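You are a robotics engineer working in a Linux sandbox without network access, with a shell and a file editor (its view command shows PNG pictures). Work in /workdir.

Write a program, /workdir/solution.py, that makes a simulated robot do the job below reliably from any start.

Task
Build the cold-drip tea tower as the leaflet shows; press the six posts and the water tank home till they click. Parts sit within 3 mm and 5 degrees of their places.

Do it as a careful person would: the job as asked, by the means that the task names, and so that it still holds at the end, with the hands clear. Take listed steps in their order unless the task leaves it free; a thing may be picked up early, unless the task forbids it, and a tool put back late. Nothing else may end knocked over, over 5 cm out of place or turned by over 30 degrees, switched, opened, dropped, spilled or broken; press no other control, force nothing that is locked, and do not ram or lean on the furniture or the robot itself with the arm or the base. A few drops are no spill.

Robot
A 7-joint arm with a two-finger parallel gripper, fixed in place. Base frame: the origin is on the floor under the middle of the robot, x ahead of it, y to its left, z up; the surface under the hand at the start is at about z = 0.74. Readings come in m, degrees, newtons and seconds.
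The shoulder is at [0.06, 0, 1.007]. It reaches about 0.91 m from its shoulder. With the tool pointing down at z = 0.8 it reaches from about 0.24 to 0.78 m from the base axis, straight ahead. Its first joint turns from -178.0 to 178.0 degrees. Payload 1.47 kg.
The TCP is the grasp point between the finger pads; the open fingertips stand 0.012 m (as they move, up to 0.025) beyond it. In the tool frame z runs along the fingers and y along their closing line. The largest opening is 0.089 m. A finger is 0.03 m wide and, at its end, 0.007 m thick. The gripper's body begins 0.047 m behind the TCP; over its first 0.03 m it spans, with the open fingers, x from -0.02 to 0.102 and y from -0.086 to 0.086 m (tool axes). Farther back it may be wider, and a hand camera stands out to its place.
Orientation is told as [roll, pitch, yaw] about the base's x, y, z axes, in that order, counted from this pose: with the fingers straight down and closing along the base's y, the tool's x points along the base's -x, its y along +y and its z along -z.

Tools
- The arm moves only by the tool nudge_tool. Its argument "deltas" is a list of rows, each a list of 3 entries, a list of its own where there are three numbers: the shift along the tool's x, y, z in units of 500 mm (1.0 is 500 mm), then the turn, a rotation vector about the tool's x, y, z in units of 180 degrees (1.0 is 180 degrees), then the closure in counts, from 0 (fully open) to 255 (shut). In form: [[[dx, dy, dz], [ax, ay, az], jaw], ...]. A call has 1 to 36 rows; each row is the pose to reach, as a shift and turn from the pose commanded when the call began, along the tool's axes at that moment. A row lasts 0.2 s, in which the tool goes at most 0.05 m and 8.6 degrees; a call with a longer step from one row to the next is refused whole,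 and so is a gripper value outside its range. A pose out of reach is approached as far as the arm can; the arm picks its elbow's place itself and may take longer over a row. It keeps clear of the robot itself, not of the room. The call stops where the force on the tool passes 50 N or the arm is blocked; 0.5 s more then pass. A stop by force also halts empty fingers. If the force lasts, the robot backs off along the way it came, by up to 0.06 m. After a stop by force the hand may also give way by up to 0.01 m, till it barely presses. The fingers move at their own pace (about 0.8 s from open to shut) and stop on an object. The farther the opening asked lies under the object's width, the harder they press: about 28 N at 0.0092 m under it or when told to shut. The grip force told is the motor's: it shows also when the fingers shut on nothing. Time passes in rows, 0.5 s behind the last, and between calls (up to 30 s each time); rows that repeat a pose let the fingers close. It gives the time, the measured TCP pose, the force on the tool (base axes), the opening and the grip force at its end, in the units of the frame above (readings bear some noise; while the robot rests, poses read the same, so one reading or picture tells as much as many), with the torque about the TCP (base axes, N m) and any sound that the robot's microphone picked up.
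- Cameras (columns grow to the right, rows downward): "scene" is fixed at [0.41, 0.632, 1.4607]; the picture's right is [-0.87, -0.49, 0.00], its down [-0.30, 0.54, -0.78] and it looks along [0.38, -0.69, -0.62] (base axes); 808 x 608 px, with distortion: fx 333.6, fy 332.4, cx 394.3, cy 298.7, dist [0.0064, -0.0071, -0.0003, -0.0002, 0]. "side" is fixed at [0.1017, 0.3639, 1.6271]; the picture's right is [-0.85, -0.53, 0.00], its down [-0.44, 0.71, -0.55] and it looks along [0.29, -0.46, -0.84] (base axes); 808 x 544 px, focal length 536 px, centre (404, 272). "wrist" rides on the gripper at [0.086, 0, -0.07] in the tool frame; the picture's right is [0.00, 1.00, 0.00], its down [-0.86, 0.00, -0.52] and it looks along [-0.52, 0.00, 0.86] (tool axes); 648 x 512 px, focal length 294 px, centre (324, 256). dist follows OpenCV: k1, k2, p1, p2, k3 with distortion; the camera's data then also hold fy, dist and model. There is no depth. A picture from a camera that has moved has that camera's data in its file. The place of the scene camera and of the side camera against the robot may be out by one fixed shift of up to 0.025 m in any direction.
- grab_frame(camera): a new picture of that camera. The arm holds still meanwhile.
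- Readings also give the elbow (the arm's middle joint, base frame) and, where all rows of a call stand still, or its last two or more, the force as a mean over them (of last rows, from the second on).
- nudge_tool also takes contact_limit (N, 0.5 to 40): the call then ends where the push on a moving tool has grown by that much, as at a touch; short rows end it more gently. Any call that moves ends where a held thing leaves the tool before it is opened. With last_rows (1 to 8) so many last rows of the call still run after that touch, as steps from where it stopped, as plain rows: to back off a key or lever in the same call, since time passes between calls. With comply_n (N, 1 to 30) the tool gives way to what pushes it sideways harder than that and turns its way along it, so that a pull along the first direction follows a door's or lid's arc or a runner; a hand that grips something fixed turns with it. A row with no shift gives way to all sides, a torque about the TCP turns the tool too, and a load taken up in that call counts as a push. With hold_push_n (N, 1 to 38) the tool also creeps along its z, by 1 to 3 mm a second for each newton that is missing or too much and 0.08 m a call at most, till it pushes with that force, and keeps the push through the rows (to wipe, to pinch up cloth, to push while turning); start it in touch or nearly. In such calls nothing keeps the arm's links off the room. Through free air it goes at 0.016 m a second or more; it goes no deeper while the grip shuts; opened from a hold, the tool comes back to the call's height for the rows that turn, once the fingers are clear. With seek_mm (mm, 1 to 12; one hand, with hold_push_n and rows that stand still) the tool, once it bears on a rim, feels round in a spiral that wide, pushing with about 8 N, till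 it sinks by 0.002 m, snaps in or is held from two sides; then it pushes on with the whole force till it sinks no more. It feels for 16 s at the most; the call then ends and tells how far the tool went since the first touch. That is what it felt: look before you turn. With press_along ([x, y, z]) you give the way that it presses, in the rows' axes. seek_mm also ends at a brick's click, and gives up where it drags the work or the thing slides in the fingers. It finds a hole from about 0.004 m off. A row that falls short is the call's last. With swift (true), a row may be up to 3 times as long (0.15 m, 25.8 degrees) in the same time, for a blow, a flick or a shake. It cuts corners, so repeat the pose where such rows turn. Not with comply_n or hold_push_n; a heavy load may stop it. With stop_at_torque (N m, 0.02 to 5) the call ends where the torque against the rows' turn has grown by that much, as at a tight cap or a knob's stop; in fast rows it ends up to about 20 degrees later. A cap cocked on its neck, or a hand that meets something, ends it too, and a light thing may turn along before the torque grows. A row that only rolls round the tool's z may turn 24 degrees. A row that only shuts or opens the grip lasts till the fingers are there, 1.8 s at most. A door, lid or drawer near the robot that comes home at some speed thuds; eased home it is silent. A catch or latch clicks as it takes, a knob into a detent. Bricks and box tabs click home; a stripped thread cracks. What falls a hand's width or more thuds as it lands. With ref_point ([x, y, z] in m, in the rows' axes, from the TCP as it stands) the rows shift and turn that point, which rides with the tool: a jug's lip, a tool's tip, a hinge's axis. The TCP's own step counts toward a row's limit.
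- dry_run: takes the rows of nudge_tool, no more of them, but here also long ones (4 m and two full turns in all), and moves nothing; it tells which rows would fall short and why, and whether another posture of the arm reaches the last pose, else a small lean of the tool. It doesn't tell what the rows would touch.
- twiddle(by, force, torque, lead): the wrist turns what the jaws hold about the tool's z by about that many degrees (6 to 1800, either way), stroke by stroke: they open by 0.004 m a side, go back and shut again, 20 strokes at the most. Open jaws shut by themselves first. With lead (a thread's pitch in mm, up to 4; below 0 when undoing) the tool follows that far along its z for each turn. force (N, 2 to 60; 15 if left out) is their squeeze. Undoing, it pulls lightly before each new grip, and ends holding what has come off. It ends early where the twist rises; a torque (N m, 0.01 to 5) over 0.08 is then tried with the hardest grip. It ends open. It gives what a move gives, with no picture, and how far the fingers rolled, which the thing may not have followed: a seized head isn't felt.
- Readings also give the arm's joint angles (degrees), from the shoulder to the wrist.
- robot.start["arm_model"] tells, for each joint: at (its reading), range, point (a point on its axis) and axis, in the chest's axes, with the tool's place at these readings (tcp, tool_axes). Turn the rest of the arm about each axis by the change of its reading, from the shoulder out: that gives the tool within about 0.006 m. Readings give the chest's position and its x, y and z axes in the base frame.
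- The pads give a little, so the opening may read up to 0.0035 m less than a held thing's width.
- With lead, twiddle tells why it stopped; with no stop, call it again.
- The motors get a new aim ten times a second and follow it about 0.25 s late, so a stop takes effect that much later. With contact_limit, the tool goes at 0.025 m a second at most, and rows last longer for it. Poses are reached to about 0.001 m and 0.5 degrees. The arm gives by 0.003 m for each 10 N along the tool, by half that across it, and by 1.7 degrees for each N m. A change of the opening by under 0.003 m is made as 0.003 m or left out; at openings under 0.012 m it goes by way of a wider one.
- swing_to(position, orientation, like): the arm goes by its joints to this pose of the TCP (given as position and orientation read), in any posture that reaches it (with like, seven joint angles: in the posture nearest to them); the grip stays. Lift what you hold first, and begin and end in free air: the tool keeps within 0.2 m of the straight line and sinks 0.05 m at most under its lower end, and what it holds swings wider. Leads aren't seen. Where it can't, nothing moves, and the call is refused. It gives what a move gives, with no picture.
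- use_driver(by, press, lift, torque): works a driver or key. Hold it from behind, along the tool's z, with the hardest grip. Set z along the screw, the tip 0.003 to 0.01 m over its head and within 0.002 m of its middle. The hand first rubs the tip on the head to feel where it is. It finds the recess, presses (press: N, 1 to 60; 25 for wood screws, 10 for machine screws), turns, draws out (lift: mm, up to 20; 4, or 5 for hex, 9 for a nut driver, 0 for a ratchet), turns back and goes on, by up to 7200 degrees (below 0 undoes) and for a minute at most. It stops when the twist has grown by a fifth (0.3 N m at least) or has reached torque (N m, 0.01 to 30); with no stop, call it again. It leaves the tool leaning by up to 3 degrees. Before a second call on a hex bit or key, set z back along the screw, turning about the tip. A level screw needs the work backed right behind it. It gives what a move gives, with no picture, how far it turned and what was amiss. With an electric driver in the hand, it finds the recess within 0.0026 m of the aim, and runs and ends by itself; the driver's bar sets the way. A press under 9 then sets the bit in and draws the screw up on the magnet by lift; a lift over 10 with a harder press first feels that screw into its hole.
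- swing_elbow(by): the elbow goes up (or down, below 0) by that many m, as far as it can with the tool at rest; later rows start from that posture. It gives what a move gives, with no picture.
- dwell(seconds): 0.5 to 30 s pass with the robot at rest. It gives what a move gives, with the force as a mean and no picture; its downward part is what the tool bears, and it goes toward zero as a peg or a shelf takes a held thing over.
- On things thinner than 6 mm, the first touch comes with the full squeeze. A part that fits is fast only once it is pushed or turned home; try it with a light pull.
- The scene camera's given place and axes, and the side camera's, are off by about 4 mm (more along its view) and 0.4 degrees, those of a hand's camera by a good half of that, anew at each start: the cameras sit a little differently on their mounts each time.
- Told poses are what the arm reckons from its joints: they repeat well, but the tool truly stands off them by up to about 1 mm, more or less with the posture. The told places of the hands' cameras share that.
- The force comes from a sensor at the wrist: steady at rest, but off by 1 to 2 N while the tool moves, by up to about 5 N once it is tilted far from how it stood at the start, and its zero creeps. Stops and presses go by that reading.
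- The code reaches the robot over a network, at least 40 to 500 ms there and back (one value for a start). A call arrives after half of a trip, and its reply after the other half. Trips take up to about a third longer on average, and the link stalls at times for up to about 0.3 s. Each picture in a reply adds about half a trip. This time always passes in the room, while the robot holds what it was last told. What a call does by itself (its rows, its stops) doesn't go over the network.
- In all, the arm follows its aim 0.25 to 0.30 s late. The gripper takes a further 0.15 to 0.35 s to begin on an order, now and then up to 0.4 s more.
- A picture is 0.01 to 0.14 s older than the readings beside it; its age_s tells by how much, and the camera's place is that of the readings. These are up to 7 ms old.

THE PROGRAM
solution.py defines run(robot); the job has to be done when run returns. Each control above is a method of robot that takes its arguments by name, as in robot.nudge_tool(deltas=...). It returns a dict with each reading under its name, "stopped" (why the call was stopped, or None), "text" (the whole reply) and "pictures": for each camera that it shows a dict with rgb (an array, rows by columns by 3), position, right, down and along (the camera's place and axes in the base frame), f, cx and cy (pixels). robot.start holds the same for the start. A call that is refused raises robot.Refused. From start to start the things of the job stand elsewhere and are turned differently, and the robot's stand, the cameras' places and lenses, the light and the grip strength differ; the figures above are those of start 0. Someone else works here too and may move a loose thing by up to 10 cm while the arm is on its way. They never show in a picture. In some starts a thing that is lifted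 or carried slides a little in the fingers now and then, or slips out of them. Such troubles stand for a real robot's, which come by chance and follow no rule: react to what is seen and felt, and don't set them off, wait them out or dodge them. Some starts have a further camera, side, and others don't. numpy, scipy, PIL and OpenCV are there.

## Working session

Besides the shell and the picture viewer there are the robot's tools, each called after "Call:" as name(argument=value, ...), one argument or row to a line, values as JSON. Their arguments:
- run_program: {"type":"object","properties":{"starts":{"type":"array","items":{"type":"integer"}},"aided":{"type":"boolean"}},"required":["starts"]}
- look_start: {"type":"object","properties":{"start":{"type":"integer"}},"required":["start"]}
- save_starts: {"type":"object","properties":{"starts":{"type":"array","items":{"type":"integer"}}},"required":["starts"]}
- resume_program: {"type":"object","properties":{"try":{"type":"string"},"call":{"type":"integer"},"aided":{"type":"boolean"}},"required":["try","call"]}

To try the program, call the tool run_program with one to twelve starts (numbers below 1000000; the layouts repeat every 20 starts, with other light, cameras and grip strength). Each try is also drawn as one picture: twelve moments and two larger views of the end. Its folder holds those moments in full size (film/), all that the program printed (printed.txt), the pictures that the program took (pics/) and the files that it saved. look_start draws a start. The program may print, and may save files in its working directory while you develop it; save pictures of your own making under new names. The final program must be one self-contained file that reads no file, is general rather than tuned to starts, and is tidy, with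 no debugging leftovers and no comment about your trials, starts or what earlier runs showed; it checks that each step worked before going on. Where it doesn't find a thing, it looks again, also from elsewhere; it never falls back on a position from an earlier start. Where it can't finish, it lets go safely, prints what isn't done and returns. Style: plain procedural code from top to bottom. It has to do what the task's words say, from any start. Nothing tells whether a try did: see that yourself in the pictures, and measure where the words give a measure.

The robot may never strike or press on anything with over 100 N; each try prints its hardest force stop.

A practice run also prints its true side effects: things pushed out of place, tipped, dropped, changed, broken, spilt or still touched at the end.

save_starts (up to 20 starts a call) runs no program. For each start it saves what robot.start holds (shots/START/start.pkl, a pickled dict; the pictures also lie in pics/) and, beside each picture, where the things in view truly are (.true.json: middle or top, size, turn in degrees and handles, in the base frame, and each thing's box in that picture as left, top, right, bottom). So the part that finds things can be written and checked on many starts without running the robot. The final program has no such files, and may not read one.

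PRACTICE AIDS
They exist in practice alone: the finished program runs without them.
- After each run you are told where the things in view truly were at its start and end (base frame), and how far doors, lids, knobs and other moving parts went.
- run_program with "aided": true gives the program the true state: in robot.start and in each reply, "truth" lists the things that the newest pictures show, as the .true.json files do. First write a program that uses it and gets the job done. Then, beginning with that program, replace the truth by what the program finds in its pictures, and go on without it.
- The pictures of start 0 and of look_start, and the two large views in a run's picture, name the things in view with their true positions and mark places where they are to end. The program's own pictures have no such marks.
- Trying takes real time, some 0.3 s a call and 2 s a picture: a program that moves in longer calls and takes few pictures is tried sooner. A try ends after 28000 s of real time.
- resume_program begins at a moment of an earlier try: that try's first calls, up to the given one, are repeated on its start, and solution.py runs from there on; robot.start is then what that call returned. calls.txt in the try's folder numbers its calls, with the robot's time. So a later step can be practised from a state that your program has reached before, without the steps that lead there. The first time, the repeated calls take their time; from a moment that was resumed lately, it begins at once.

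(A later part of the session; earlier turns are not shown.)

Call:
run_program(
  starts=[144,146,156,159,149,151],
  aided=true,
)

```text
start 144: the program ran to its end; ended at 1996 s after 1175 calls; force stops 0; side effects: none; picture: runs/024_start144/film.png
truly, at the start (base frame, m): tower foot middle [0.477, 0.331, 0.751], turned -51.0 degrees; small carafe middle [0.287, 0.297, 0.779], turned 111.0 degrees; large oak shelf middle [0.33, 0.508, 0.747], turned 133.0 degrees; amber brewing glass middle [0.698, 0.27, 0.775], turned 85.0 degrees; steel infuser middle [0.833, 0.051, 0.763], turned -70.0 degrees; drip dish middle [0.406, 0.059, 0.748], turned -109.0 degrees; small oak shelf middle [0.533, -0.026, 0.747], turned 125.0 degrees; drip nozzle middle [0.737, 0.141, 0.753], turned 146.0 degrees; tank lid middle [0.382, 0.19, 0.753], turned 79.0 degrees; thick post middle [0.198, 0.473, 0.808], turned -63.0 degrees; thick post middle [0.221, 0.427, 0.808], turned -63.0 degrees; thick post middle [0.245, 0.381, 0.808], turned -63.0 degrees; thin post middle [0.148, 0.448, 0.8], turned -63.0 degrees; thin post middle [0.172, 0.401, 0.8], turned -63.0 degrees; thin post middle [0.195, 0.355, 0.8], turned -63.0 degrees; water tank middle [0.568, 0.08, 0.768], turned 26.0 degrees
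truly, at the end (base frame, m): tower foot middle [0.477, 0.331, 0.751], turned -51.0 degrees; small carafe middle [0.477, 0.331, 0.794], turned 130.0 degrees; large oak shelf middle [0.461, 0.338, 0.868], turned 70.0 degrees; amber brewing glass middle [0.478, 0.331, 0.888], turned 124.0 degrees; steel infuser middle [0.478, 0.331, 0.911], turned -72.0 degrees; drip dish middle [0.477, 0.331, 0.936], turned -118.0 degrees; small oak shelf middle [0.48, 0.32, 0.965], turned -170.0 degrees; drip nozzle middle [0.477, 0.338, 0.972], turned -168.0 degrees; tank lid middle [0.478, 0.332, 1.058], turned 103.0 degrees; thick post middle [0.488, 0.264, 0.812], turned -57.0 degrees; thick post middle [0.413, 0.355, 0.812], turned -54.0 degrees; thick post middle [0.53, 0.374, 0.812], turned -104.0 degrees; thin post middle [0.434, 0.347, 0.917], turned 21.0 degrees; thin post middle [0.485, 0.286, 0.917], turned 49.0 degrees; thin post middle [0.513, 0.361, 0.917], turned -95.0 degrees; water tank middle [0.478, 0.333, 1.016], turned -45.0 degrees
Trying again: the thick post slipped out of the fingers.
Trying again: the thick post slipped out of the fingers.
Trying again: the infuser slipped out of the fingers.
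Trying again: the thin post slipped out of the fingers.
Trying again: the thin post slipped out of the fingers.
Trying again: the thin post slipped out of the fingers.
Trying again: the small shelf slipped out of the fingers.
Trying again: the nozzle slipped out of the fingers.
Trying again: the hand met something on its way to the tank.
Trying again: the hand met something on its way to the tank.
The tower is built.
real time 2595

start 146: the program ran to its end; ended at 1246 s after 735 calls; force stops 0; side effects: none; picture: runs/024_start146/film.png
truly, at the start (base frame, m): tower foot middle [0.417, 0.422, 0.751], turned -53.0 degrees; small carafe middle [0.234, 0.328, 0.779], turned -58.0 degrees; large oak shelf middle [0.321, 0.663, 0.747], turned -127.0 degrees; amber brewing glass middle [0.423, 0.219, 0.775], turned 102.0 degrees; steel infuser middle [0.875, 0.228, 0.763], turned 44.0 degrees; drip dish middle [0.537, 0.086, 0.748], turned 105.0 degrees; small oak shelf middle [0.678, 0.07, 0.747], turned 135.0 degrees; drip nozzle middle [0.774, 0.348, 0.761], turned 39.0 degrees; tank lid middle [0.56, 0.252, 0.753], turned -123.0 degrees; thick post middle [0.119, 0.556, 0.808], turned -32.0 degrees; thick post middle [0.163, 0.529, 0.808], turned -32.0 degrees; thick post middle [0.207, 0.502, 0.808], turned -32.0 degrees; thin post middle [0.089, 0.509, 0.8], turned -32.0 degrees; thin post middle [0.134, 0.481, 0.8], turned -32.0 degrees; thin post middle [0.178, 0.454, 0.8], turned -32.0 degrees; water tank middle [0.629, 0.166, 0.769], turned 110.0 degrees
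truly, at the end (base frame, m): tower foot middle [0.418, 0.423, 0.751], turned -53.0 degrees; small carafe middle [0.418, 0.423, 0.794], turned -95.0 degrees; large oak shelf middle [0.42, 0.405, 0.868], turned -173.0 degrees; amber brewing glass middle [0.418, 0.422, 0.888], turned 110.0 degrees; steel infuser middle [0.901, 0.33, 0.765], turned -37.0 degrees; drip dish middle [0.537, 0.086, 0.748], turned 105.0 degrees; small oak shelf middle [0.678, 0.07, 0.747], turned 135.0 degrees; drip nozzle middle [0.774, 0.348, 0.761], turned 39.0 degrees; tank lid middle [0.56, 0.252, 0.753], turned -123.0 degrees; thick post middle [0.471, 0.464, 0.812], turned -70.0 degrees; thick post middle [0.426, 0.355, 0.812], turned -28.0 degrees; thick post middle [0.355, 0.449, 0.812], turned -39.0 degrees; thin post middle [0.089, 0.509, 0.8], turned -32.0 degrees; thin post middle [0.134, 0.481, 0.8], turned -32.0 degrees; thin post middle [0.178, 0.454, 0.8], turned -32.0 degrees; water tank middle [0.629, 0.166, 0.769], turned 110.0 degrees
Trying again: the carafe slipped out of the fingers.
Trying again: the thick post slipped out of the fingers.
Trying again: the large shelf slipped out of the fingers.
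Trying again: the infuser slipped out of the fingers.
Trying again: there is no way to take the infuser.
Trying again: there is no way to take the infuser.
Trying again: the fingers did not close on the infuser.
Trying again: there is no way to take the infuser.
Trying again: there is no way to take the infuser.
Trying again: there is no way to take the infuser.
Trying again: there is no way to take the infuser.
Stopping: the infuser could not be put in.
Not built in: infuser, dish, thin post, thin post, thin post, small shelf, nozzle, tank, lid.
real time 1573

start 156: the program ran to its end; ended at 3128 s after 1994 calls; force stops 0; side effects: drip tank broken; picture: runs/024_start156/film.png
truly, at the start (base frame, m): tower foot middle [0.526, -0.093, 0.751], turned -83.0 degrees; small carafe middle [0.294, -0.25, 0.779], turned 175.0 degrees; large oak shelf middle [0.535, 0.154, 0.747], turned -168.0 degrees; amber brewing glass middle [0.45, -0.446, 0.775], turned 175.0 degrees; steel infuser middle [0.748, -0.41, 0.763], turned -66.0 degrees; drip dish middle [0.32, -0.324, 0.748], turned 88.0 degrees; small oak shelf middle [0.443, -0.343, 0.747], turned 169.0 degrees; drip nozzle middle [0.467, -0.244, 0.761], turned -59.0 degrees; tank lid middle [0.359, -0.536, 0.753], turned -40.0 degrees; thick post middle [0.401, 0.279, 0.808], turned -101.0 degrees; thick post middle [0.391, 0.228, 0.808], turned -101.0 degrees; thick post middle [0.381, 0.177, 0.808], turned -101.0 degrees; thin post middle [0.346, 0.29, 0.8], turned -101.0 degrees; thin post middle [0.336, 0.239, 0.8], turned -101.0 degrees; thin post middle [0.326, 0.188, 0.8], turned -101.0 degrees; water tank middle [0.322, -0.378, 0.769], turned -170.0 degrees
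truly, at the end (base frame, m): tower foot middle [0.526, -0.093, 0.751], turned -83.0 degrees; small carafe middle [0.527, -0.093, 0.794], turned -133.0 degrees; large oak shelf middle [0.52, -0.109, 0.868], turned 157.0 degrees; amber brewing glass middle [0.528, -0.092, 0.888], turned -148.0 degrees; steel infuser middle [0.527, -0.093, 0.911], turned -104.0 degrees; drip dish middle [0.527, -0.093, 0.936], turned 152.0 degrees; small oak shelf middle [0.539, -0.091, 0.965], turned -83.0 degrees; drip nozzle middle [0.521, -0.094, 0.972], turned -81.0 degrees; tank lid middle [0.359, -0.536, 0.753], turned -40.0 degrees; thick post middle [0.485, -0.039, 0.812], turned -153.0 degrees; thick post middle [0.594, -0.085, 0.812], turned -123.0 degrees; thick post middle [0.499, -0.156, 0.812], turned 48.0 degrees; thin post middle [0.509, -0.135, 0.917], turned 66.0 degrees; thin post middle [0.499, -0.056, 0.917], turned -19.0 degrees; thin post middle [0.572, -0.087, 0.917], turned -168.0 degrees; water tank middle [-7.54, 2.063, -60.012], turned 116.0 degrees
Trying again: the thick post slipped out of the fingers.
Trying again: there is no free way for the arm.
Trying again: there is no free way for the arm.
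Trying again: the large shelf slipped out of the fingers.
Trying again: the tank slipped out of the fingers.
Trying again: the dish slipped out of the fingers.
Trying again: the small shelf slipped out of the fingers.
Trying again: the thin post slipped out of the fingers.
Trying again: the thin post slipped out of the fingers.
Trying again: the small shelf slipped out of the fingers.
Trying again: the tank slipped out of the fingers.
Trying again: the tank is not in sight.
Trying again: the tank is not in sight.
Trying again: the tank is not in sight.
Trying again: the tank is not in sight.
Trying again: the tank is not in sight.
Trying again: the tank is not in sight.
Trying again: the tank is not in sight.
Stopping: the tank could not be put in.
Not built in: tank, lid.
real time 3871

start 159: the program ran to its end; ended at 2282 s after 1440 calls; force stops 0; side effects: none; picture: runs/024_start159/film.png
truly, at the start (base frame, m): tower foot middle [0.465, 0.421, 0.751], turned -49.0 degrees; small carafe middle [0.285, 0.275, 0.779], turned -150.0 degrees; large oak shelf middle [0.355, 0.684, 0.747], turned 34.0 degrees; amber brewing glass middle [0.607, 0.338, 0.775], turned -66.0 degrees; steel infuser middle [0.632, -0.102, 0.763], turned -171.0 degrees; drip dish middle [0.544, 0.125, 0.748], turned 136.0 degrees; small oak shelf middle [0.402, 0.184, 0.747], turned -118.0 degrees; drip nozzle middle [0.545, 0.25, 0.761], turned -57.0 degrees; tank lid middle [0.48, 0.024, 0.753], turned -168.0 degrees; thick post middle [0.144, 0.496, 0.808], turned -59.0 degrees; thick post middle [0.171, 0.452, 0.808], turned -59.0 degrees; thick post middle [0.198, 0.408, 0.808], turned -59.0 degrees; thin post middle [0.096, 0.467, 0.8], turned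 -59.0 degrees; thin post middle [0.123, 0.423, 0.8], turned -59.0 degrees; thin post middle [0.15, 0.378, 0.8], turned -59.0 degrees; water tank middle [0.592, -0.005, 0.769], turned -136.0 degrees
truly, at the end (base frame, m): tower foot middle [0.465, 0.421, 0.751], turned -49.0 degrees; small carafe middle [0.466, 0.421, 0.794], turned 172.0 degrees; large oak shelf middle [0.449, 0.426, 0.868], turned 72.0 degrees; amber brewing glass middle [0.465, 0.421, 0.888], turned -164.0 degrees; steel infuser middle [0.465, 0.421, 0.911], turned -115.0 degrees; drip dish middle [0.465, 0.421, 0.936], turned 155.0 degrees; small oak shelf middle [0.468, 0.409, 0.965], turned -168.0 degrees; drip nozzle middle [0.472, 0.417, 0.972], turned 69.0 degrees; tank lid middle [0.466, 0.42, 1.058], turned 167.0 degrees; thick post middle [0.401, 0.443, 0.812], turned -47.0 degrees; thick post middle [0.479, 0.354, 0.812], turned -152.0 degrees; thick post middle [0.516, 0.466, 0.812], turned -47.0 degrees; thin post middle [0.422, 0.435, 0.917], turned 14.0 degrees; thin post middle [0.475, 0.376, 0.917], turned 28.0 degrees; thin post middle [0.5, 0.451, 0.917], turned 42.0 degrees; water tank middle [0.466, 0.419, 1.016], turned -143.0 degrees
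Trying again: the carafe slipped out of the fingers.
Trying again: the amber glass slipped out of the fingers.
Trying again: there is no free way for the arm.
Trying again: there is no free way for the arm.
Trying again: the dish slipped out of the fingers.
Trying again: there is no way to take the nozzle.
Trying again: there is no way to take the nozzle.
Trying again: the thin post slipped out of the fingers.
Trying again: the thin post slipped out of the fingers.
Trying again: the small shelf slipped out of the fingers.
Trying again: the nozzle is no longer where it was.
Trying again: the tank slipped out of the fingers.
Trying again: the tank is not in sight.
Trying again: the lid slipped out of the fingers.
The tower is built.
real time 2952

start 149: the program ran to its end; ended at 1579 s after 995 calls; force stops 0; side effects: none; picture: runs/024_start149/film.png
truly, at the start (base frame, m): tower foot middle [0.554, -0.142, 0.751], turned -24.0 degrees; small carafe middle [0.335, -0.008, 0.779], turned -44.0 degrees; large oak shelf middle [0.591, 0.224, 0.747], turned 14.0 degrees; amber brewing glass middle [0.43, -0.582, 0.775], turned 59.0 degrees; steel infuser middle [0.665, -0.601, 0.763], turned -179.0 degrees; drip dish middle [0.411, -0.447, 0.748], turned -34.0 degrees; small oak shelf middle [0.332, -0.269, 0.747], turned -75.0 degrees; drip nozzle middle [0.491, -0.433, 0.761], turned 167.0 degrees; tank lid middle [0.393, -0.093, 0.753], turned 176.0 degrees; thick post middle [0.363, 0.214, 0.808], turned -70.0 degrees; thick post middle [0.381, 0.165, 0.808], turned -70.0 degrees; thick post middle [0.399, 0.116, 0.808], turned -70.0 degrees; thin post middle [0.31, 0.195, 0.8], turned -70.0 degrees; thin post middle [0.328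, 0.146, 0.8], turned -70.0 degrees; thin post middle [0.346, 0.097, 0.8], turned -70.0 degrees; water tank middle [0.391, -0.445, 0.786], turned -133.0 degrees
truly, at the end (base frame, m): tower foot middle [0.554, -0.142, 0.751], turned -24.0 degrees; small carafe middle [0.553, -0.142, 0.794], turned -113.0 degrees; large oak shelf middle [0.56, -0.126, 0.868], turned -24.0 degrees; amber brewing glass middle [0.553, -0.142, 0.888], turned 62.0 degrees; steel infuser middle [0.553, -0.142, 0.911], turned -83.0 degrees; drip dish middle [0.553, -0.142, 0.936], turned -28.0 degrees; small oak shelf middle [0.332, -0.269, 0.747], turned -75.0 degrees; drip nozzle middle [0.491, -0.433, 0.761], turned 167.0 degrees; tank lid middle [0.393, -0.093, 0.753], turned 176.0 degrees; thick post middle [0.486, -0.149, 0.812], turned -168.0 degrees; thick post middle [0.594, -0.197, 0.812], turned -154.0 degrees; thick post middle [0.582, -0.08, 0.812], turned -93.0 degrees; thin post middle [0.477, -0.078, 0.747], turned -62.0 degrees; thin post middle [0.328, 0.146, 0.8], turned -70.0 degrees; thin post middle [0.572, -0.1, 0.917], turned 41.0 degrees; water tank middle [0.455, -0.326, 0.769], turned 30.0 degrees
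Trying again: the amber glass slipped out of the fingers.
Trying again: the thin post slipped out of the fingers.
Trying again: the thin post is not in sight.
Trying again: there is no way to take the thin post.
Trying again: there is no way to take the thin post.
Trying again: there is no way to take the thin post.
Trying again: there is no way to take the thin post.
Trying again: there is no way to take the thin post.
Trying again: there is no way to take the thin post.
Stopping: the thin post could not be put in.
Not built in: thin post, thin post, small shelf, nozzle, tank, lid.
real time 2073

start 151: the program ran to its end; ended at 1874 s after 1279 calls; force stops 0; side effects: none; picture: runs/024_start151/film.png
truly, at the start (base frame, m): tower foot middle [0.522, 0.003, 0.751], turned -173.0 degrees; small carafe middle [0.248, -0.132, 0.779], turned 39.0 degrees; large oak shelf middle [0.535, 0.283, 0.747], turned 124.0 degrees; amber brewing glass middle [0.296, -0.004, 0.775], turned 53.0 degrees; steel infuser middle [0.408, -0.408, 0.763], turned 82.0 degrees; drip dish middle [0.262, -0.444, 0.748], turned -100.0 degrees; small oak shelf middle [0.406, -0.262, 0.747], turned 87.0 degrees; drip nozzle middle [0.349, -0.161, 0.761], turned -120.0 degrees; tank lid middle [0.364, 0.094, 0.753], turned 42.0 degrees; thick post middle [0.302, 0.296, 0.808], turned -72.0 degrees; thick post middle [0.318, 0.247, 0.808], turned -72.0 degrees; thick post middle [0.333, 0.197, 0.808], turned -72.0 degrees; thin post middle [0.249, 0.279, 0.8], turned -72.0 degrees; thin post middle [0.264, 0.23, 0.8], turned -72.0 degrees; thin post middle [0.28, 0.18, 0.8], turned -72.0 degrees; water tank middle [0.614, -0.341, 0.769], turned -172.0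 degrees
truly, at the end (base frame, m): tower foot middle [0.522, 0.003, 0.751], turned -173.0 degrees; small carafe middle [0.523, 0.003, 0.794], turned 18.0 degrees; large oak shelf middle [0.507, 0.01, 0.868], turned 67.0 degrees; amber brewing glass middle [0.523, 0.003, 0.888], turned 15.0 degrees; steel infuser middle [0.524, 0.004, 0.911], turned 104.0 degrees; drip dish middle [0.523, 0.004, 0.936], turned -64.0 degrees; small oak shelf middle [0.406, -0.262, 0.747], turned 87.0 degrees; drip nozzle middle [0.349, -0.161, 0.761], turned -120.0 degrees; tank lid middle [0.499, 0.2, 0.753], turned -3.0 degrees; thick post middle [0.577, 0.044, 0.812], turned -95.0 degrees; thick post middle [0.531, -0.064, 0.812], turned 174.0 degrees; thick post middle [0.46, 0.03, 0.812], turned 160.0 degrees; thin post middle [0.481, 0.021, 0.917], turned -129.0 degrees; thin post middle [0.413, 0.068, 0.747], turned -36.0 degrees; thin post middle [0.56, 0.031, 0.917], turned -141.0 degrees; water tank middle [0.614, -0.341, 0.769], turned -172.0 degrees
Trying again: the carafe slipped out of the fingers.
Trying again: the large shelf slipped out of the fingers.
Trying again: the thin post slipped out of the fingers.
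Trying again: the thin post slipped out of the fingers.
Trying again: there is no free way for the arm.
Trying again: there is no free way for the arm.
Trying again: there is no free way for the arm.
Trying again: there is no free way for the arm.
Trying again: there is no free way for the arm.
Trying again: there is no free way for the arm.
Trying again: there is no free way for the arm.
Trying again: there is no free way for the arm.
Stopping: the thin post could not be put in.
Not built in: thin post, small shelf, nozzle, tank, lid.
real time 2314
```

```bash
cd /workdir; for s in 151 149 146; do echo "#### $s"; n=$(grep -n "DROP" runs/024_start$s/log.txt | tail -1 | cut -d: -f1); tail -n +$((n-4)) runs/024_start$s/log.txt | cut -c1-230 | head -48; done
```

```text
#### 151
1366 plan thin post cost 3.0 tilt 15 open 37 [ 48.  -6.   0. 146.   1.  56.   2.] 
1377   approach [20  6  0] False off [-0.2  0.1  0.5] 0.2 F [-0.1, -0.4, -0.3]
1383  took: v112 fit 0.74/0.81 shift [-0.4  0.  -0. ] w 14.7
1388   swung [ 44. -17. -16. 140. -10.  58. -66.] [ 26. -16.   2. 140.  -4.  57. -72.]
1389 DROP thin post [399.4 154.7 895.9]
1390    #685 nudge_tool stop: None | heard thud F [-0.4, -0.4, 0.4] w 0.0205 at [424. 111. 951.] [ 22. -16.  -3. 136.  -6.  60. -81.]
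1390 SLIP thin post at [399.4 154.7 895.9] low 104 from [264.8 230.  748.4] foot [523.4   3.7]
1392 PRINT Trying again: the thin post slipped out of the fingers.
1392 == thin post (call 687)
1400 inspect thin post 0.00->0.64 moved 91.0 tilt 90 [395.  75. 748.] [113, 114] ERR [0.7 0.5 0.5] tilt 90/90
1400 == thin post (call 693)
1409 inspect thin post 0.62->0.66 moved 0.6 tilt 90 [445. 222. 748.] [115, 116] ERR [1.3 0.4 0.4] tilt 90/90
1412 plan thin post cost 8.9 tilt 90 open 37 [  29.   17.    0.  132.    0.   31. -133.] 
1424   approach [20  6  0] False off [-0.3  0.7  0.6] 0.3 F [-0.2, -0.3, 0.5]
1432  took: v117 fit 0.69/0.78 shift [0.4 0.  0. ] w 14.7
1439   carried, off [-5.  0.  5. -0.  0.  0. -0.]
1443   carried, off [-7.  0.  8.  0. -0.  1.  0.]
1445  grip v118 fits [7.4 7.1 5.6 5.2 5.1] change [ 0.1 -0.1  0.2] [ 0.  -0.2 -0. ] ERR [-0.2  0.1  2.2] tilt 0/1
1445  tower v118 True fits 0.67 0.74 change [ 0.2 -0.2] 0.27 ERR [1.6 0.5 0.7] tilt 0/0
1448   approach [17.6] False off [ 0.3 -0.4 17.8] 0.3 F [0.5, -0.3, 1.6]
1455  grip v119 fits [7.1 6.7 6.1 5.  4.6] change [-0.1 -0.   0.1] [ 0.  -0.1 -0. ] ERR [-0.2  0.4  2.1] tilt 0/0
1455  tower v119 True fits 0.66 0.81 change [ 0.1 -0.2] -0.09 ERR [1.7 0.3 0.7] tilt 0/0
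1460    #729 nudge_tool stop: stopped in row 3: the force on the tool changed by as much as was asked; the commanded pose now lies on the ro | heard None F [0.1, -0.2, 1.6] w 0.0147 at [469.  39. 939.] 
1460   approach [11.6  8.6  4.3] True off [-0.1  0.4  9.5] 0.0 F [0.1, -0.2, 1.6]
1467   push 10 {} moved [-0.5 -0.2 -7.9] F [0.1, 0.0, 1.5] 
1472   push 13.0 {} moved [ 0.3  0.1 -0.7] F [-3.9, 1.2, 12.6] 
1477    #732 nudge_tool stop: None | heard snap F [-4.0, -0.6, 19.9] w 0.0147 at [468.  39. 929.] [ 32.  13.  10. 144. -86.  95. -23.]
1477   push 20 {} moved [-0.2  0.1 -1.4] F [-4.0, -0.6, 19.9] 
1482   push 2 {} moved [ 0.  -0.4  0.5] F [0.7, -0.3, 1.7] 
1487  tower v120 True fits 0.65 0.75 change [ 0.9 -0.4] 0.19 ERR [ 2.6 -0.1  0.7] tilt 0/0
1488  seat True True fits 0.89 0.89 [ 0.2 -0.2  1.   0.   0.1 -0. ] ERR [ 1.3 -0.4  2.7] tilt 0/0
1488 == thin post (call 737)
1492 plan thin post cost 110.8 tilt 90 open 37 [ 11.  -0.  -0. 157.   0.  23. -43.] 
1495 plan thin post cost 8.1 tilt 90 open 37 [ 11.  -0.  -0. 157.   0.  23. -43.] 
1514 inspect lid 0.70->0.72 moved 1.4 tilt 0 [364.  94. 749.] [121, 122] ERR [1.  0.4 1.3] tilt 0/0
1526 plan lid cost 8.4 tilt 15 open 40 [ 24.  -0.  -0. 151. -18.  40. -36.] ('REST', array([499.9, 199.9, 740.7]), np.float64(0.0036237034220402906))
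1545   approach [20  6  0] False off [ 0.3 -0.   0.1] 0.4 F [-0.1, -0.6, 0.2]
1553  took: v123 fit 0.82/0.80 shift [0.1 0.4 0.1] w 17.7
1560  grip v124 fits [7.3 7.2 4.7 6.  5. ] change [-0.2  0.  -0.2] [-0. -0.  0.] ERR [0.8 0.5 1.9] tilt 1/1
1563   approach [22] False off [-0.  -0.8 22.2] 0.3 F [0.3, -0.6, -0.1]
1572    #776 nudge_tool stop: stopped in row 5: the force on the tool changed by as much as was asked; the commanded pose now lies on the ro | heard None F [0.6, -0.1, 0.7] w 0.0177 at [504. 202. 786.] 
1572   approach [  8   2  -4 -10] True off [-0.3 -0.2  0.7] 0.3 F [0.6, -0.1, 0.7]
1576 == thin post (call 778)
1580    TRUTH moved tank lid [499. 200. 798.] [499. 200. 753.]
1589 inspect thin post 0.64->0.66 moved 19.7 tilt 91 [411.  64. 749.] [125, 126] ERR [0.6 0.9 0.7] tilt 91/90
1592 plan thin post cost 9.9 tilt 30 open 37 [-39.  45.  -1. 151. -85. -61. -19.] 
1611   approach [20  6  0] False off [-0.3 -0.4  0.2] 0.1 F [0.3, 1.8, 1.6]
1619  took: v127 fit 0.69/0.70 shift [-0.1 -0.9 -0.2] w 14.7
#### 149
1468 inspect thin post 0.60->0.60 moved 0.6 tilt 0 [310. 195. 801.] [107, 108] ERR [-0.4 -0.4  1.6] tilt 0/0
1472 plan thin post cost 3.1 tilt 15 open 37 [ 45.  -9.  -0. 149. -14.  51. -36.] 
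1485   approach [20  6  0] False off [-0.2 -0.3 -0.4] 0.3 F [-0.8, 0.2, 0.6]
1493  took: v109 fit 0.74/0.79 shift [ 0.2 -0.1 -0.1] w 14.9
1498 DROP thin post [386.  152.6 845.4]
1500 SLIP thin post at [386.  152.6 845.4] low 53 from [309.8 194.5 748.5] foot [ 553.3 -141.3]
1503 PRINT Trying again: the thin post slipped out of the fingers.
1503 == thin post (call 690)
1516 inspect thin post 0.00->0.34 moved 101.7 tilt 96 [291. 174. 765.] [110, 111] ERR [-36.7  28.  -35.1] tilt 96/0
1533 inspect thin post 0.34->0.32 moved 57.7 tilt 82 [331. 134. 769.] [112, 113] ERR [  3.  -11.7 -30.7] tilt 82/0
1533 PRINT Trying again: the thin post is not in sight.
1627  find_tower [-0.5 -0.1 -0.2 -0.  -0.  -0.1]
1666 inspect thin post 0.55->0.51 moved 1.0 tilt 90 [477. -78. 749.] [134, 135] ERR [-1.  -0.   2.4] tilt 90/90
1668 stock table 741.4 [-0.3 -1.6  2.5 -0.   0.1 -0. ] foot 0.76 large 0.69 small 0.71 lid 0.71 thick 0.57 thick 0.55 thick 0.55 thin  0.60 thin  0.58 infus 0.63 nozzl 0.69 tank 0.49 dish 0.78 amber 0.63 caraf 0.44 thin  0.51
1668 == thin post (call 784)
1672 plan thin post cost 114.1 tilt 30 open 37 [-49.  45.  -0. 146. -72. -64. -12.] 
1676 plan thin post cost 114.5 tilt 30 open 37 [-49.  45.  -0. 146. -72. -64. -12.] 
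1699 inspect thin post 0.51->0.53 moved 0.4 tilt 90 [477. -78. 749.] [136, 137] ERR [-0.9  0.1  2. ] tilt 90/90
1702 plan thin post cost 115.5 tilt 30 open 37 [-49.  45.  -0. 146. -72. -63. -12.] 
1702 PRINT Trying again: there is no way to take the thin post.
1800  find_tower [-0.  -0.  -0.2 -0.  -0.  -0. ]
1803 stock table 741.4 [-0.3 -1.6  2.5 -0.   0.1 -0. ] foot 0.76 large 0.69 small 0.70 lid 0.70 thick 0.57 thick 0.55 thick 0.55 thin  0.60 thin  0.55 infus 0.63 nozzl 0.70 tank 0.47 dish 0.78 amber 0.63 caraf 0.44 thin  0.55
1803 == thin post (call 866)
1806 plan thin post cost 115.8 tilt 90 open 37 [-11.  13.  -0. 138.  -1.  29. -38.] 
1809 plan thin post cost 115.1 tilt 90 open 25 [-11.  12.  -0. 140.  -1.  28. -38.] 
1834 inspect thin post 0.55->0.54 moved 2.7 tilt 90 [477. -79. 746.] [158, 159] ERR [-0.2 -1.7 -0.8] tilt 90/90
1837 plan thin post cost 122.0 tilt 90 open 37 [-11.  13.   0. 139.   1.  28. -40.] 
1837 PRINT Trying again: there is no way to take the thin post.
1837 == thin post (call 876)
1840 plan thin post cost 123.9 tilt 90 open 37 [-11.  13.   0. 139.   1.  28. -40.] 
1843 plan thin post cost 124.7 tilt 90 open 37 [-11.  13.   0. 139.   1.  28. -40.] 
1868 inspect thin post 0.54->0.53 moved 0.4 tilt 90 [477. -79. 746.] [160, 161] ERR [-0.4 -1.8 -1.1] tilt 90/90
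1871 plan thin post cost 124.4 tilt 90 open 37 [ -9.  16.   0. 135.   1.  29. -38.] 
1871 PRINT Trying again: there is no way to take the thin post.
1871 == thin post (call 888)
1874 plan thin post cost 126.5 tilt 90 open 37 [ -9.  16.   0. 135.   1.  29. -38.] 
1876 plan thin post cost 125.4 tilt 90 open 37 [ -9.  16.   0. 135.   1.  29. 142.] 
1902 inspect thin post 0.53->0.52 moved 0.2 tilt 91 [477. -79. 746.] [162, 163] ERR [-0.3 -1.8 -1.2] tilt 91/90
1905 plan thin post cost 125.2 tilt 90 open 37 [ -9.  16.   0. 135.   1.  29. 142.] 
1905 PRINT Trying again: there is no way to take the thin post.
2004  find_tower [ 0.2  0.2  0.1 -0.   0.   0. ]
2008 stock table 741.4 [-0.3 -1.6  2.5 -0.   0.1 -0. ] foot 0.76 large 0.69 small 0.71 lid 0.70 thick 0.57 thick 0.55 thick 0.55 thin  0.60 thin  0.51 infus 0.63 nozzl 0.69 tank 0.49 dish 0.78 amber 0.63 caraf 0.44 thin  0.52
2008 == thin post (call 971)
2011 plan thin post cost 116.6 tilt 90 open 37 [-11.  13.  -0. 139.  -0.  29. -38.] 
2013 plan thin post cost 115.6 tilt 30 open 37 [-49.  45.  -0. 146. -71. -63. -12.] 
2038 inspect thin post 0.52->0.51 moved 0.8 tilt 90 [477. -78. 749.] [184, 185] ERR [-0.9  0.1  2. ] tilt 90/90
2041 plan thin post cost 118.5 tilt 45 open 37 [-43.  31.  -2. 148. -74. -46.   2.] 
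2041 PRINT Trying again: there is no way to take the thin post.
#### 146
1137 inspect infuser 0.71->0.65 moved 0.5 tilt 0 [875. 228. 763.] [86, 87] ERR [0.  0.1 0.9] tilt 0/0
1140 plan infuser cost 5.6 tilt 45 open 76 [ 10.  73.   6.  46.  42.  29. 113.] 
1151   approach [20  6  0] False off [-1.  -0.3  0.3] 0.3 F [-0.8, 0.6, 1.2]
1160  took: v88 fit 0.65/0.71 shift [ 0.6  0.9 -0.1] w 54.0
1166 DROP infuser [784.3 316.6 896.5]
1168 SLIP infuser at [784.3 316.6 896.5] low 132 from [875.6 228.9 740.3] foot [418.6 422.1]
1171 PRINT Trying again: the infuser slipped out of the fingers.
1171 == infuser (call 509)
1174    TRUTH moved steel infuser [875. 228. 763.] [902. 326. 765.]
1187 inspect infuser 0.00->0.47 moved 118.0 tilt 78 [902. 326. 765.] [89, 90] ERR [ 0.5 -0.2  0.3] tilt 78/82
1187 == infuser (call 518)
1207 inspect infuser 0.47->0.45 moved 1.0 tilt 81 [902. 325. 766.] [91, 92] ERR [ 0.4 -0.6  1.2] tilt 81/82
1209 plan infuser cost inf tilt 165 open 0 [0. 0. 0. 0. 0. 0. 0.] 
1209 PRINT Trying again: there is no way to take the infuser.
1209 == infuser (call 527)
1228 inspect infuser 0.45->0.50 moved 0.5 tilt 81 [902. 325. 766.] [93, 94] ERR [ 0.1 -0.5  1.5] tilt 81/82
1230 plan infuser cost inf tilt 165 open 0 [0. 0. 0. 0. 0. 0. 0.] 
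1230 PRINT Trying again: there is no way to take the infuser.
1332  find_tower [-0.2  0.1 -0.4  0.   0.   0. ]
1336 stock table 740.4 [-2.1  0.8  1.7  0.4  0.2  0.1] foot 0.69 large 0.69 small 0.70 lid 0.72 thick 0.50 thick 0.58 thick 0.62 thin  0.58 thin  0.53 thin  0.54 infus 0.46 nozzl 0.72 tank 0.58 dish 0.77 amber 0.63 caraf 0.39
1336 == infuser (call 603)
1359 inspect infuser 0.46->0.46 moved 4.4 tilt 91 [906. 327. 768.] [115, 116] ERR [3.3 0.3 2.8] tilt 91/82
1361 plan infuser cost 20.0 tilt 45 open 76 [ 20.  84.   2.  35.   6.  16. -10.] 
1377   approach [20  6  0] False off [ 0.3 -0.3 -0.2] 0.5 F [-0.2, 1.4, 0.8]
1385 PRINT Trying again: the fingers did not close on the infuser.
1385 == infuser (call 629)
1398 inspect infuser 0.46->0.53 moved 5.8 tilt 82 [901. 329. 766.] [118, 119] ERR [ 0.5 -0.8  1.6] tilt 82/82
1400 plan infuser cost inf tilt 165 open 0 [0. 0. 0. 0. 0. 0. 0.] 
1400 PRINT Trying again: there is no way to take the infuser.
1400 == infuser (call 637)
1417 inspect infuser 0.53->0.52 moved 0.1 tilt 81 [901. 329. 767.] [120, 121] ERR [ 0.5 -0.7  1.6] tilt 81/82
1419 plan infuser cost inf tilt 165 open 0 [0. 0. 0. 0. 0. 0. 0.] 
1419 PRINT Trying again: there is no way to take the infuser.
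1519  find_tower [ 0.  -0.1 -0.1 -0.   0.  -0.1]
1523 stock table 740.4 [-2.1  0.8  1.7  0.4  0.2  0.1] foot 0.69 large 0.69 small 0.71 lid 0.72 thick 0.50 thick 0.58 thick 0.62 thin  0.57 thin  0.53 thin  0.53 infus 0.50 nozzl 0.72 tank 0.57 dish 0.82 amber 0.63 caraf 0.39
1523 == infuser (call 715)
1550 inspect infuser 0.50->0.51 moved 0.5 tilt 81 [901. 329. 766.] [142, 143] ERR [ 0.5 -0.6  1.6] tilt 81/82
1552 plan infuser cost inf tilt 165 open 0 [0. 0. 0. 0. 0. 0. 0.] 
1552 PRINT Trying again: there is no way to take the infuser.
1552 == infuser (call 726)
1570 inspect infuser 0.51->0.53 moved 0.3 tilt 81 [901. 329. 766.] [144, 145] ERR [ 0.6 -0.8  1.3] tilt 81/82
1573 plan infuser cost inf tilt 165 open 0 [0. 0. 0. 0. 0. 0. 0.] 
1573 PRINT Trying again: there is no way to take the infuser.
1573 PRINT Stopping: the infuser could not be put in.
1573 PRINT Not built in: infuser, dish, thin post, thin post, thin post, small shelf, nozzle, tank, lid.
```

```bash
cd /workdir; n=$(grep -n "took: v127" runs/024_start151/log.txt | tail -1 | cut -d: -f1); tail -n +$((n-1)) runs/024_start151/log.txt | cut -c1-230 | head -30; for s in 156 159; do echo "#### $s"; grep -B7 -A3 "no free way\|no way to take" runs/024_start$s/log.txt | cut -c1-200 | head -70; done
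```

```text
1611   approach [20  6  0] False off [-0.3 -0.4  0.2] 0.1 F [0.3, 1.8, 1.6]
1619  took: v127 fit 0.69/0.70 shift [-0.1 -0.9 -0.2] w 14.7
1619 PRINT Trying again: there is no free way for the arm.
1622   carried, off [-5.  0.  4. -0. -1.  2. -0.]
1624   carried, off [-5.  0.  4.  0. -1.  3.  0.]
1626  grip v128 fits [7.2 7.9 8.3 7.3 6.3] change [-1.1 -0.4 -0.6] [ 0.2 -0.2 -0.1] ERR [ 0.2 -0.9 -0.2] tilt 90/90
1628   approach [22] False off [ 0.2 -0.5 21.8] 0.3 F [-0.3, 1.6, 0.7]
1639    #819 nudge_tool stop: stopped in row 5: the force on the tool changed by as much as was asked; the commanded pose now lies on the ro | heard None F [0.0, 1.6, 2.1] w 0.0147 at [397.  43. 767.] 
1639   approach [  8   2  -4 -10] True off [ 0.3  0.1 -1.1] 0.1 F [0.0, 1.6, 2.1]
1641 == thin post (call 821)
1662 inspect thin post 0.66->0.68 moved 1.8 tilt 91 [412.  64. 748.] [129, 130] ERR [0.6 0.4 1.3] tilt 91/90
1665 plan thin post cost 11.2 tilt 30 open 37 [-39.  45.  -1. 151. -85. -61. -18.] 
1680   approach [20  6  0] False off [ 0.2  0.4 -0.4] 0.6 F [-0.1, 1.5, 1.4]
1688  took: v131 fit 0.68/0.77 shift [-0.6 -0.7 -0.2] w 14.7
1688 PRINT Trying again: there is no free way for the arm.
1691   carried, off [-5.  0.  5. -0. -1.  2. -0.]
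1693   carried, off [-6. -0.  5.  0. -1.  3. -1.]
1696  grip v132 fits [7.6 8.3 7.9 6.5 7.3] change [-1.8 -0.2  0.9] [ 0.1  0.2 -0. ] ERR [ 0.2 -0.3 -0.4] tilt 91/90
1698   approach [22] False off [-0.  -0.1 22.3] 0.3 F [0.4, 1.4, 1.4]
1709    #865 nudge_tool stop: stopped in row 5: the force on the tool changed by as much as was asked; the commanded pose now lies on the ro | heard None F [0.3, 1.8, 1.9] w 0.0147 at [397.  44. 768.] 
1709   approach [  8   2  -4 -10] True off [-0.3  0.3 -1.2] 0.2 F [0.3, 1.8, 1.9]
1712 == thin post (call 867)
1733 inspect thin post 0.68->0.69 moved 2.2 tilt 91 [412.  65. 748.] [133, 134] ERR [0.7 0.6 1.3] tilt 91/90
1736 plan thin post cost 11.1 tilt 30 open 37 [-39.  45.  -1. 151. -85. -61. -18.] 
1752   approach [20  6  0] False off [ 0.1  0.6 -0.4] 0.2 F [0.7, 1.6, 1.4]
1760  took: v135 fit 0.70/0.77 shift [-0.7 -0.9 -0.2] w 14.7
1760 PRINT Trying again: there is no free way for the arm.
1763   carried, off [-6.  0.  5. -0. -1.  2.  0.]
1764   carried, off [-6.  0.  5. -0. -2.  3.  0.]
1767  grip v136 fits [8.  8.  7.9 8.6 7.7] change [-0.6 -0.2 -0.1] [ 0.1 -0.1 -0. ] ERR [ 0.1 -1.1  0.3] tilt 90/90
#### 156
 802  tower v65 True fits 0.59 0.64 change [-0.1 -0.2] -0.13 ERR [0.4 0.3 0.1] tilt 0/0
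 802  seat True True fits 0.65 0.64 [ 0.4  0.  -0.6  0.1  0.6 -0. ] ERR [0.1 1.6 0.3] tilt 1/0
 802 == thick post (call 305)
 814 inspect thick post 0.52->0.60 moved 1.1 tilt 90 [438.   8. 752.] [66, 67] ERR [1.1 0.2 0.5] tilt 90/90
 817 plan thick post cost 13.7 tilt 30 open 31 [ -37.   54.    0.  109. -125.  -69.   16.] 
 831   approach [20  6  0] False off [-1.   0.1  0.6] 0.3 F [1.7, -1.1, -0.4]
 838  took: v68 fit 0.67/0.73 shift [-0.1 -0.4 -0.1] w 20.8
 838 PRINT Trying again: there is no free way for the arm.
 844  grip v69 fits [7.5 7.5 6.3 7.  6.4] change [-0.6  0.1  0.1] [-0.1 -0.   0. ] ERR [ 0.1 -0.9 -0.4] tilt 90/90
 846   approach [22] False off [-0.3 -0.5 21.9] 0.2 F [1.7, -1.0, -0.2]
 855    #345 nudge_tool stop: stopped in row 4: the force on the tool changed by as much as was asked; the commanded pose now lies on the ro | heard None F [1.4, -1.2, 0.3] w 0.0208 at [435. -17. 770.
 855   approach [  8   2  -4 -10] True off [ 0.4 -0.6 -0.6] 0.2 F [1.4, -1.2, 0.3]
 858 == thick post (call 347)
 871 inspect thick post 0.60->0.60 moved 1.3 tilt 90 [440.   8. 751.] [70, 71] ERR [1.2 0.1 0.6] tilt 90/90
 879 plan thick post cost 16.9 tilt 30 open 26 [ -37.   54.    0.  109. -124.  -68.   16.] 
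 896   approach [20  6  0] False off [0.1 0.6 0.1] 0.2 F [1.7, -1.1, -0.2]
 904  took: v72 fit 0.68/0.69 shift [-0.  -0.1 -0. ] w 20.8
 904 PRINT Trying again: there is no free way for the arm.
 911  grip v73 fits [7.2 7.2 7.  4.9 5.5] change [ 0.   0.  -0.2] [ 0.1  0.3 -0. ] ERR [ 0.3 -0.  -0.4] tilt 90/90
 913   approach [22] False off [ 0.3  0.6 22.5] 0.2 F [1.6, -1.4, -0.3]
 923    #389 nudge_tool stop: stopped in row 4: the force on the tool changed by as much as was asked; the commanded pose now lies on the ro | heard None F [1.8, -1.1, 0.3] w 0.0208 at [436. -16. 769.
#### 159
1024 inspect amber glass 0.00->0.44 moved 97.4 tilt 89 [515. 312. 765.] [75, 76] ERR [ 1.2 -0.6 -0.9] tilt 89/90
1024 == amber glass (call 422)
1027 plan amber glass cost 9.3 tilt 45 open 62 [ 25.  31.  -1. 145. -22. -42. -19.] 
1047 inspect amber glass 0.44->0.47 moved 0.6 tilt 89 [514. 312. 765.] [77, 78] ERR [ 0.9 -0.6 -1.4] tilt 89/90
1050 plan amber glass cost 8.4 tilt 45 open 62 [ 25.  32.  -1. 145. -21. -43. -19.] 
1065   approach [20  6  0] False off [-0.8 -0.3 -0. ] 0.2 F [-0.4, 0.2, 0.5]
1072  took: v79 fit 0.62/0.61 shift [ 0.2 -0.7 -0.3] w 52.2
1072 PRINT Trying again: there is no free way for the arm.
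1080  grip v80 fits [5.  5.5 3.9 3.1 2.6] change [ 0.1 -0.   0.6] [ 0.  -0.2 -0. ] ERR [ 1.5 -2.4 -1.8] tilt 89/89
1083   approach [22] False off [ 0.4  0.4 22.5] 0.4 F [0.3, 0.3, -0.2]
1096    #458 nudge_tool stop: stopped in row 5: the force on the tool changed by as much as was asked; the commanded pose now lies on the ro | heard None F [0.2, 0.3, 1.4] w 0.0522 at [494. 284. 775.]
--
1099 == amber glass (call 460)
1102 plan amber glass cost 10.3 tilt 30 open 57 [ 13.  46.   1. 135. -45. -60.  -2.] 
1109    TRUTH moved amber brewing glass [516. 317. 810.] [516. 317. 766.]
1117 inspect amber glass 0.47->0.54 moved 0.7 tilt 90 [514. 312. 764.] [81, 82] ERR [ 1.  -0.1 -2.1] tilt 90/90
1120 plan amber glass cost 10.5 tilt 45 open 62 [ 24.  32.  -1. 145. -22. -44. -20.] 
1135   approach [20  6  0] False off [-0.2 -0.8 -0. ] 0.1 F [0.3, 0.4, 0.5]
1145  took: v83 fit 0.67/0.63 shift [ 0.6 -0.6 -0.1] w 52.2
1145 PRINT Trying again: there is no free way for the arm.
1152   swung [ -6.  23.  19. 136. -69. -27.  24.] [ 11.  23.   0. 134. -74. -33.  32.]
1156  grip v84 fits [4.8 5.1 5.6 4.8 3.6] change [-0.5 -0.3  0.4] [ 0.  -0.3 -0. ] ERR [ 0.7 -1.3 -1.4] tilt 90/90
1160   approach [22] False off [-0.  -0.3 21.5] 0.3 F [0.1, 0.1, -0.5]
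--
1548 PRINT Trying again: the dish slipped out of the fingers.
1548 == dish (call 697)
1552    TRUTH moved drip dish [544. 125. 748.] [541. 250. 760.]
1558 inspect dish 0.00->0.51 moved 14.8 tilt 28 [541. 244. 754.] [120, 121] ERR [-0.3 -5.7 -6.1] tilt 28/41
1558 == dish (call 703)
1568 inspect nozzle 0.66->0.45 moved 4.9 tilt 155 [545. 209. 759.] [122, 123] ERR [ 15.5 -13.4   9. ] tilt 155/90
1574 plan nozzle cost 219.1 tilt 90 open 52 [ 55.  57.  -1. 112.  85. -63. -18.] 
1574 PRINT Trying again: there is no way to take the nozzle.
1574 == dish (call 709)
1585 inspect nozzle 0.45->0.49 moved 2.2 tilt 160 [544. 208. 757.] [124, 125] ERR [14.  -9.3  9.3] tilt 160/90
1597 plan nozzle cost 336.4 tilt 90 open 52 [ 51.  55.  -1. 127.  60. -71.   3.] ('REST', array([510.2, 151.9, 754.6]), np.float64(89.99999999999999))
1597 PRINT Trying again: there is no way to take the nozzle.
1702  find_tower [ 0.7 -0.4 -0.1  0.  -0.   0. ]
1706 stock table 739.7 [-1.6  0.6 -4.1  0.3  0.   0.1] foot 0.67 large 0.72 small 0.72 lid 0.72 thick 0.59 thick 0.56 thick 0.57 thin  0.57 thin  0.56 thin  0.55 infus 0.63 tank 0.52 dish 0.55 amber 0
1706 == dish (call 784)
```

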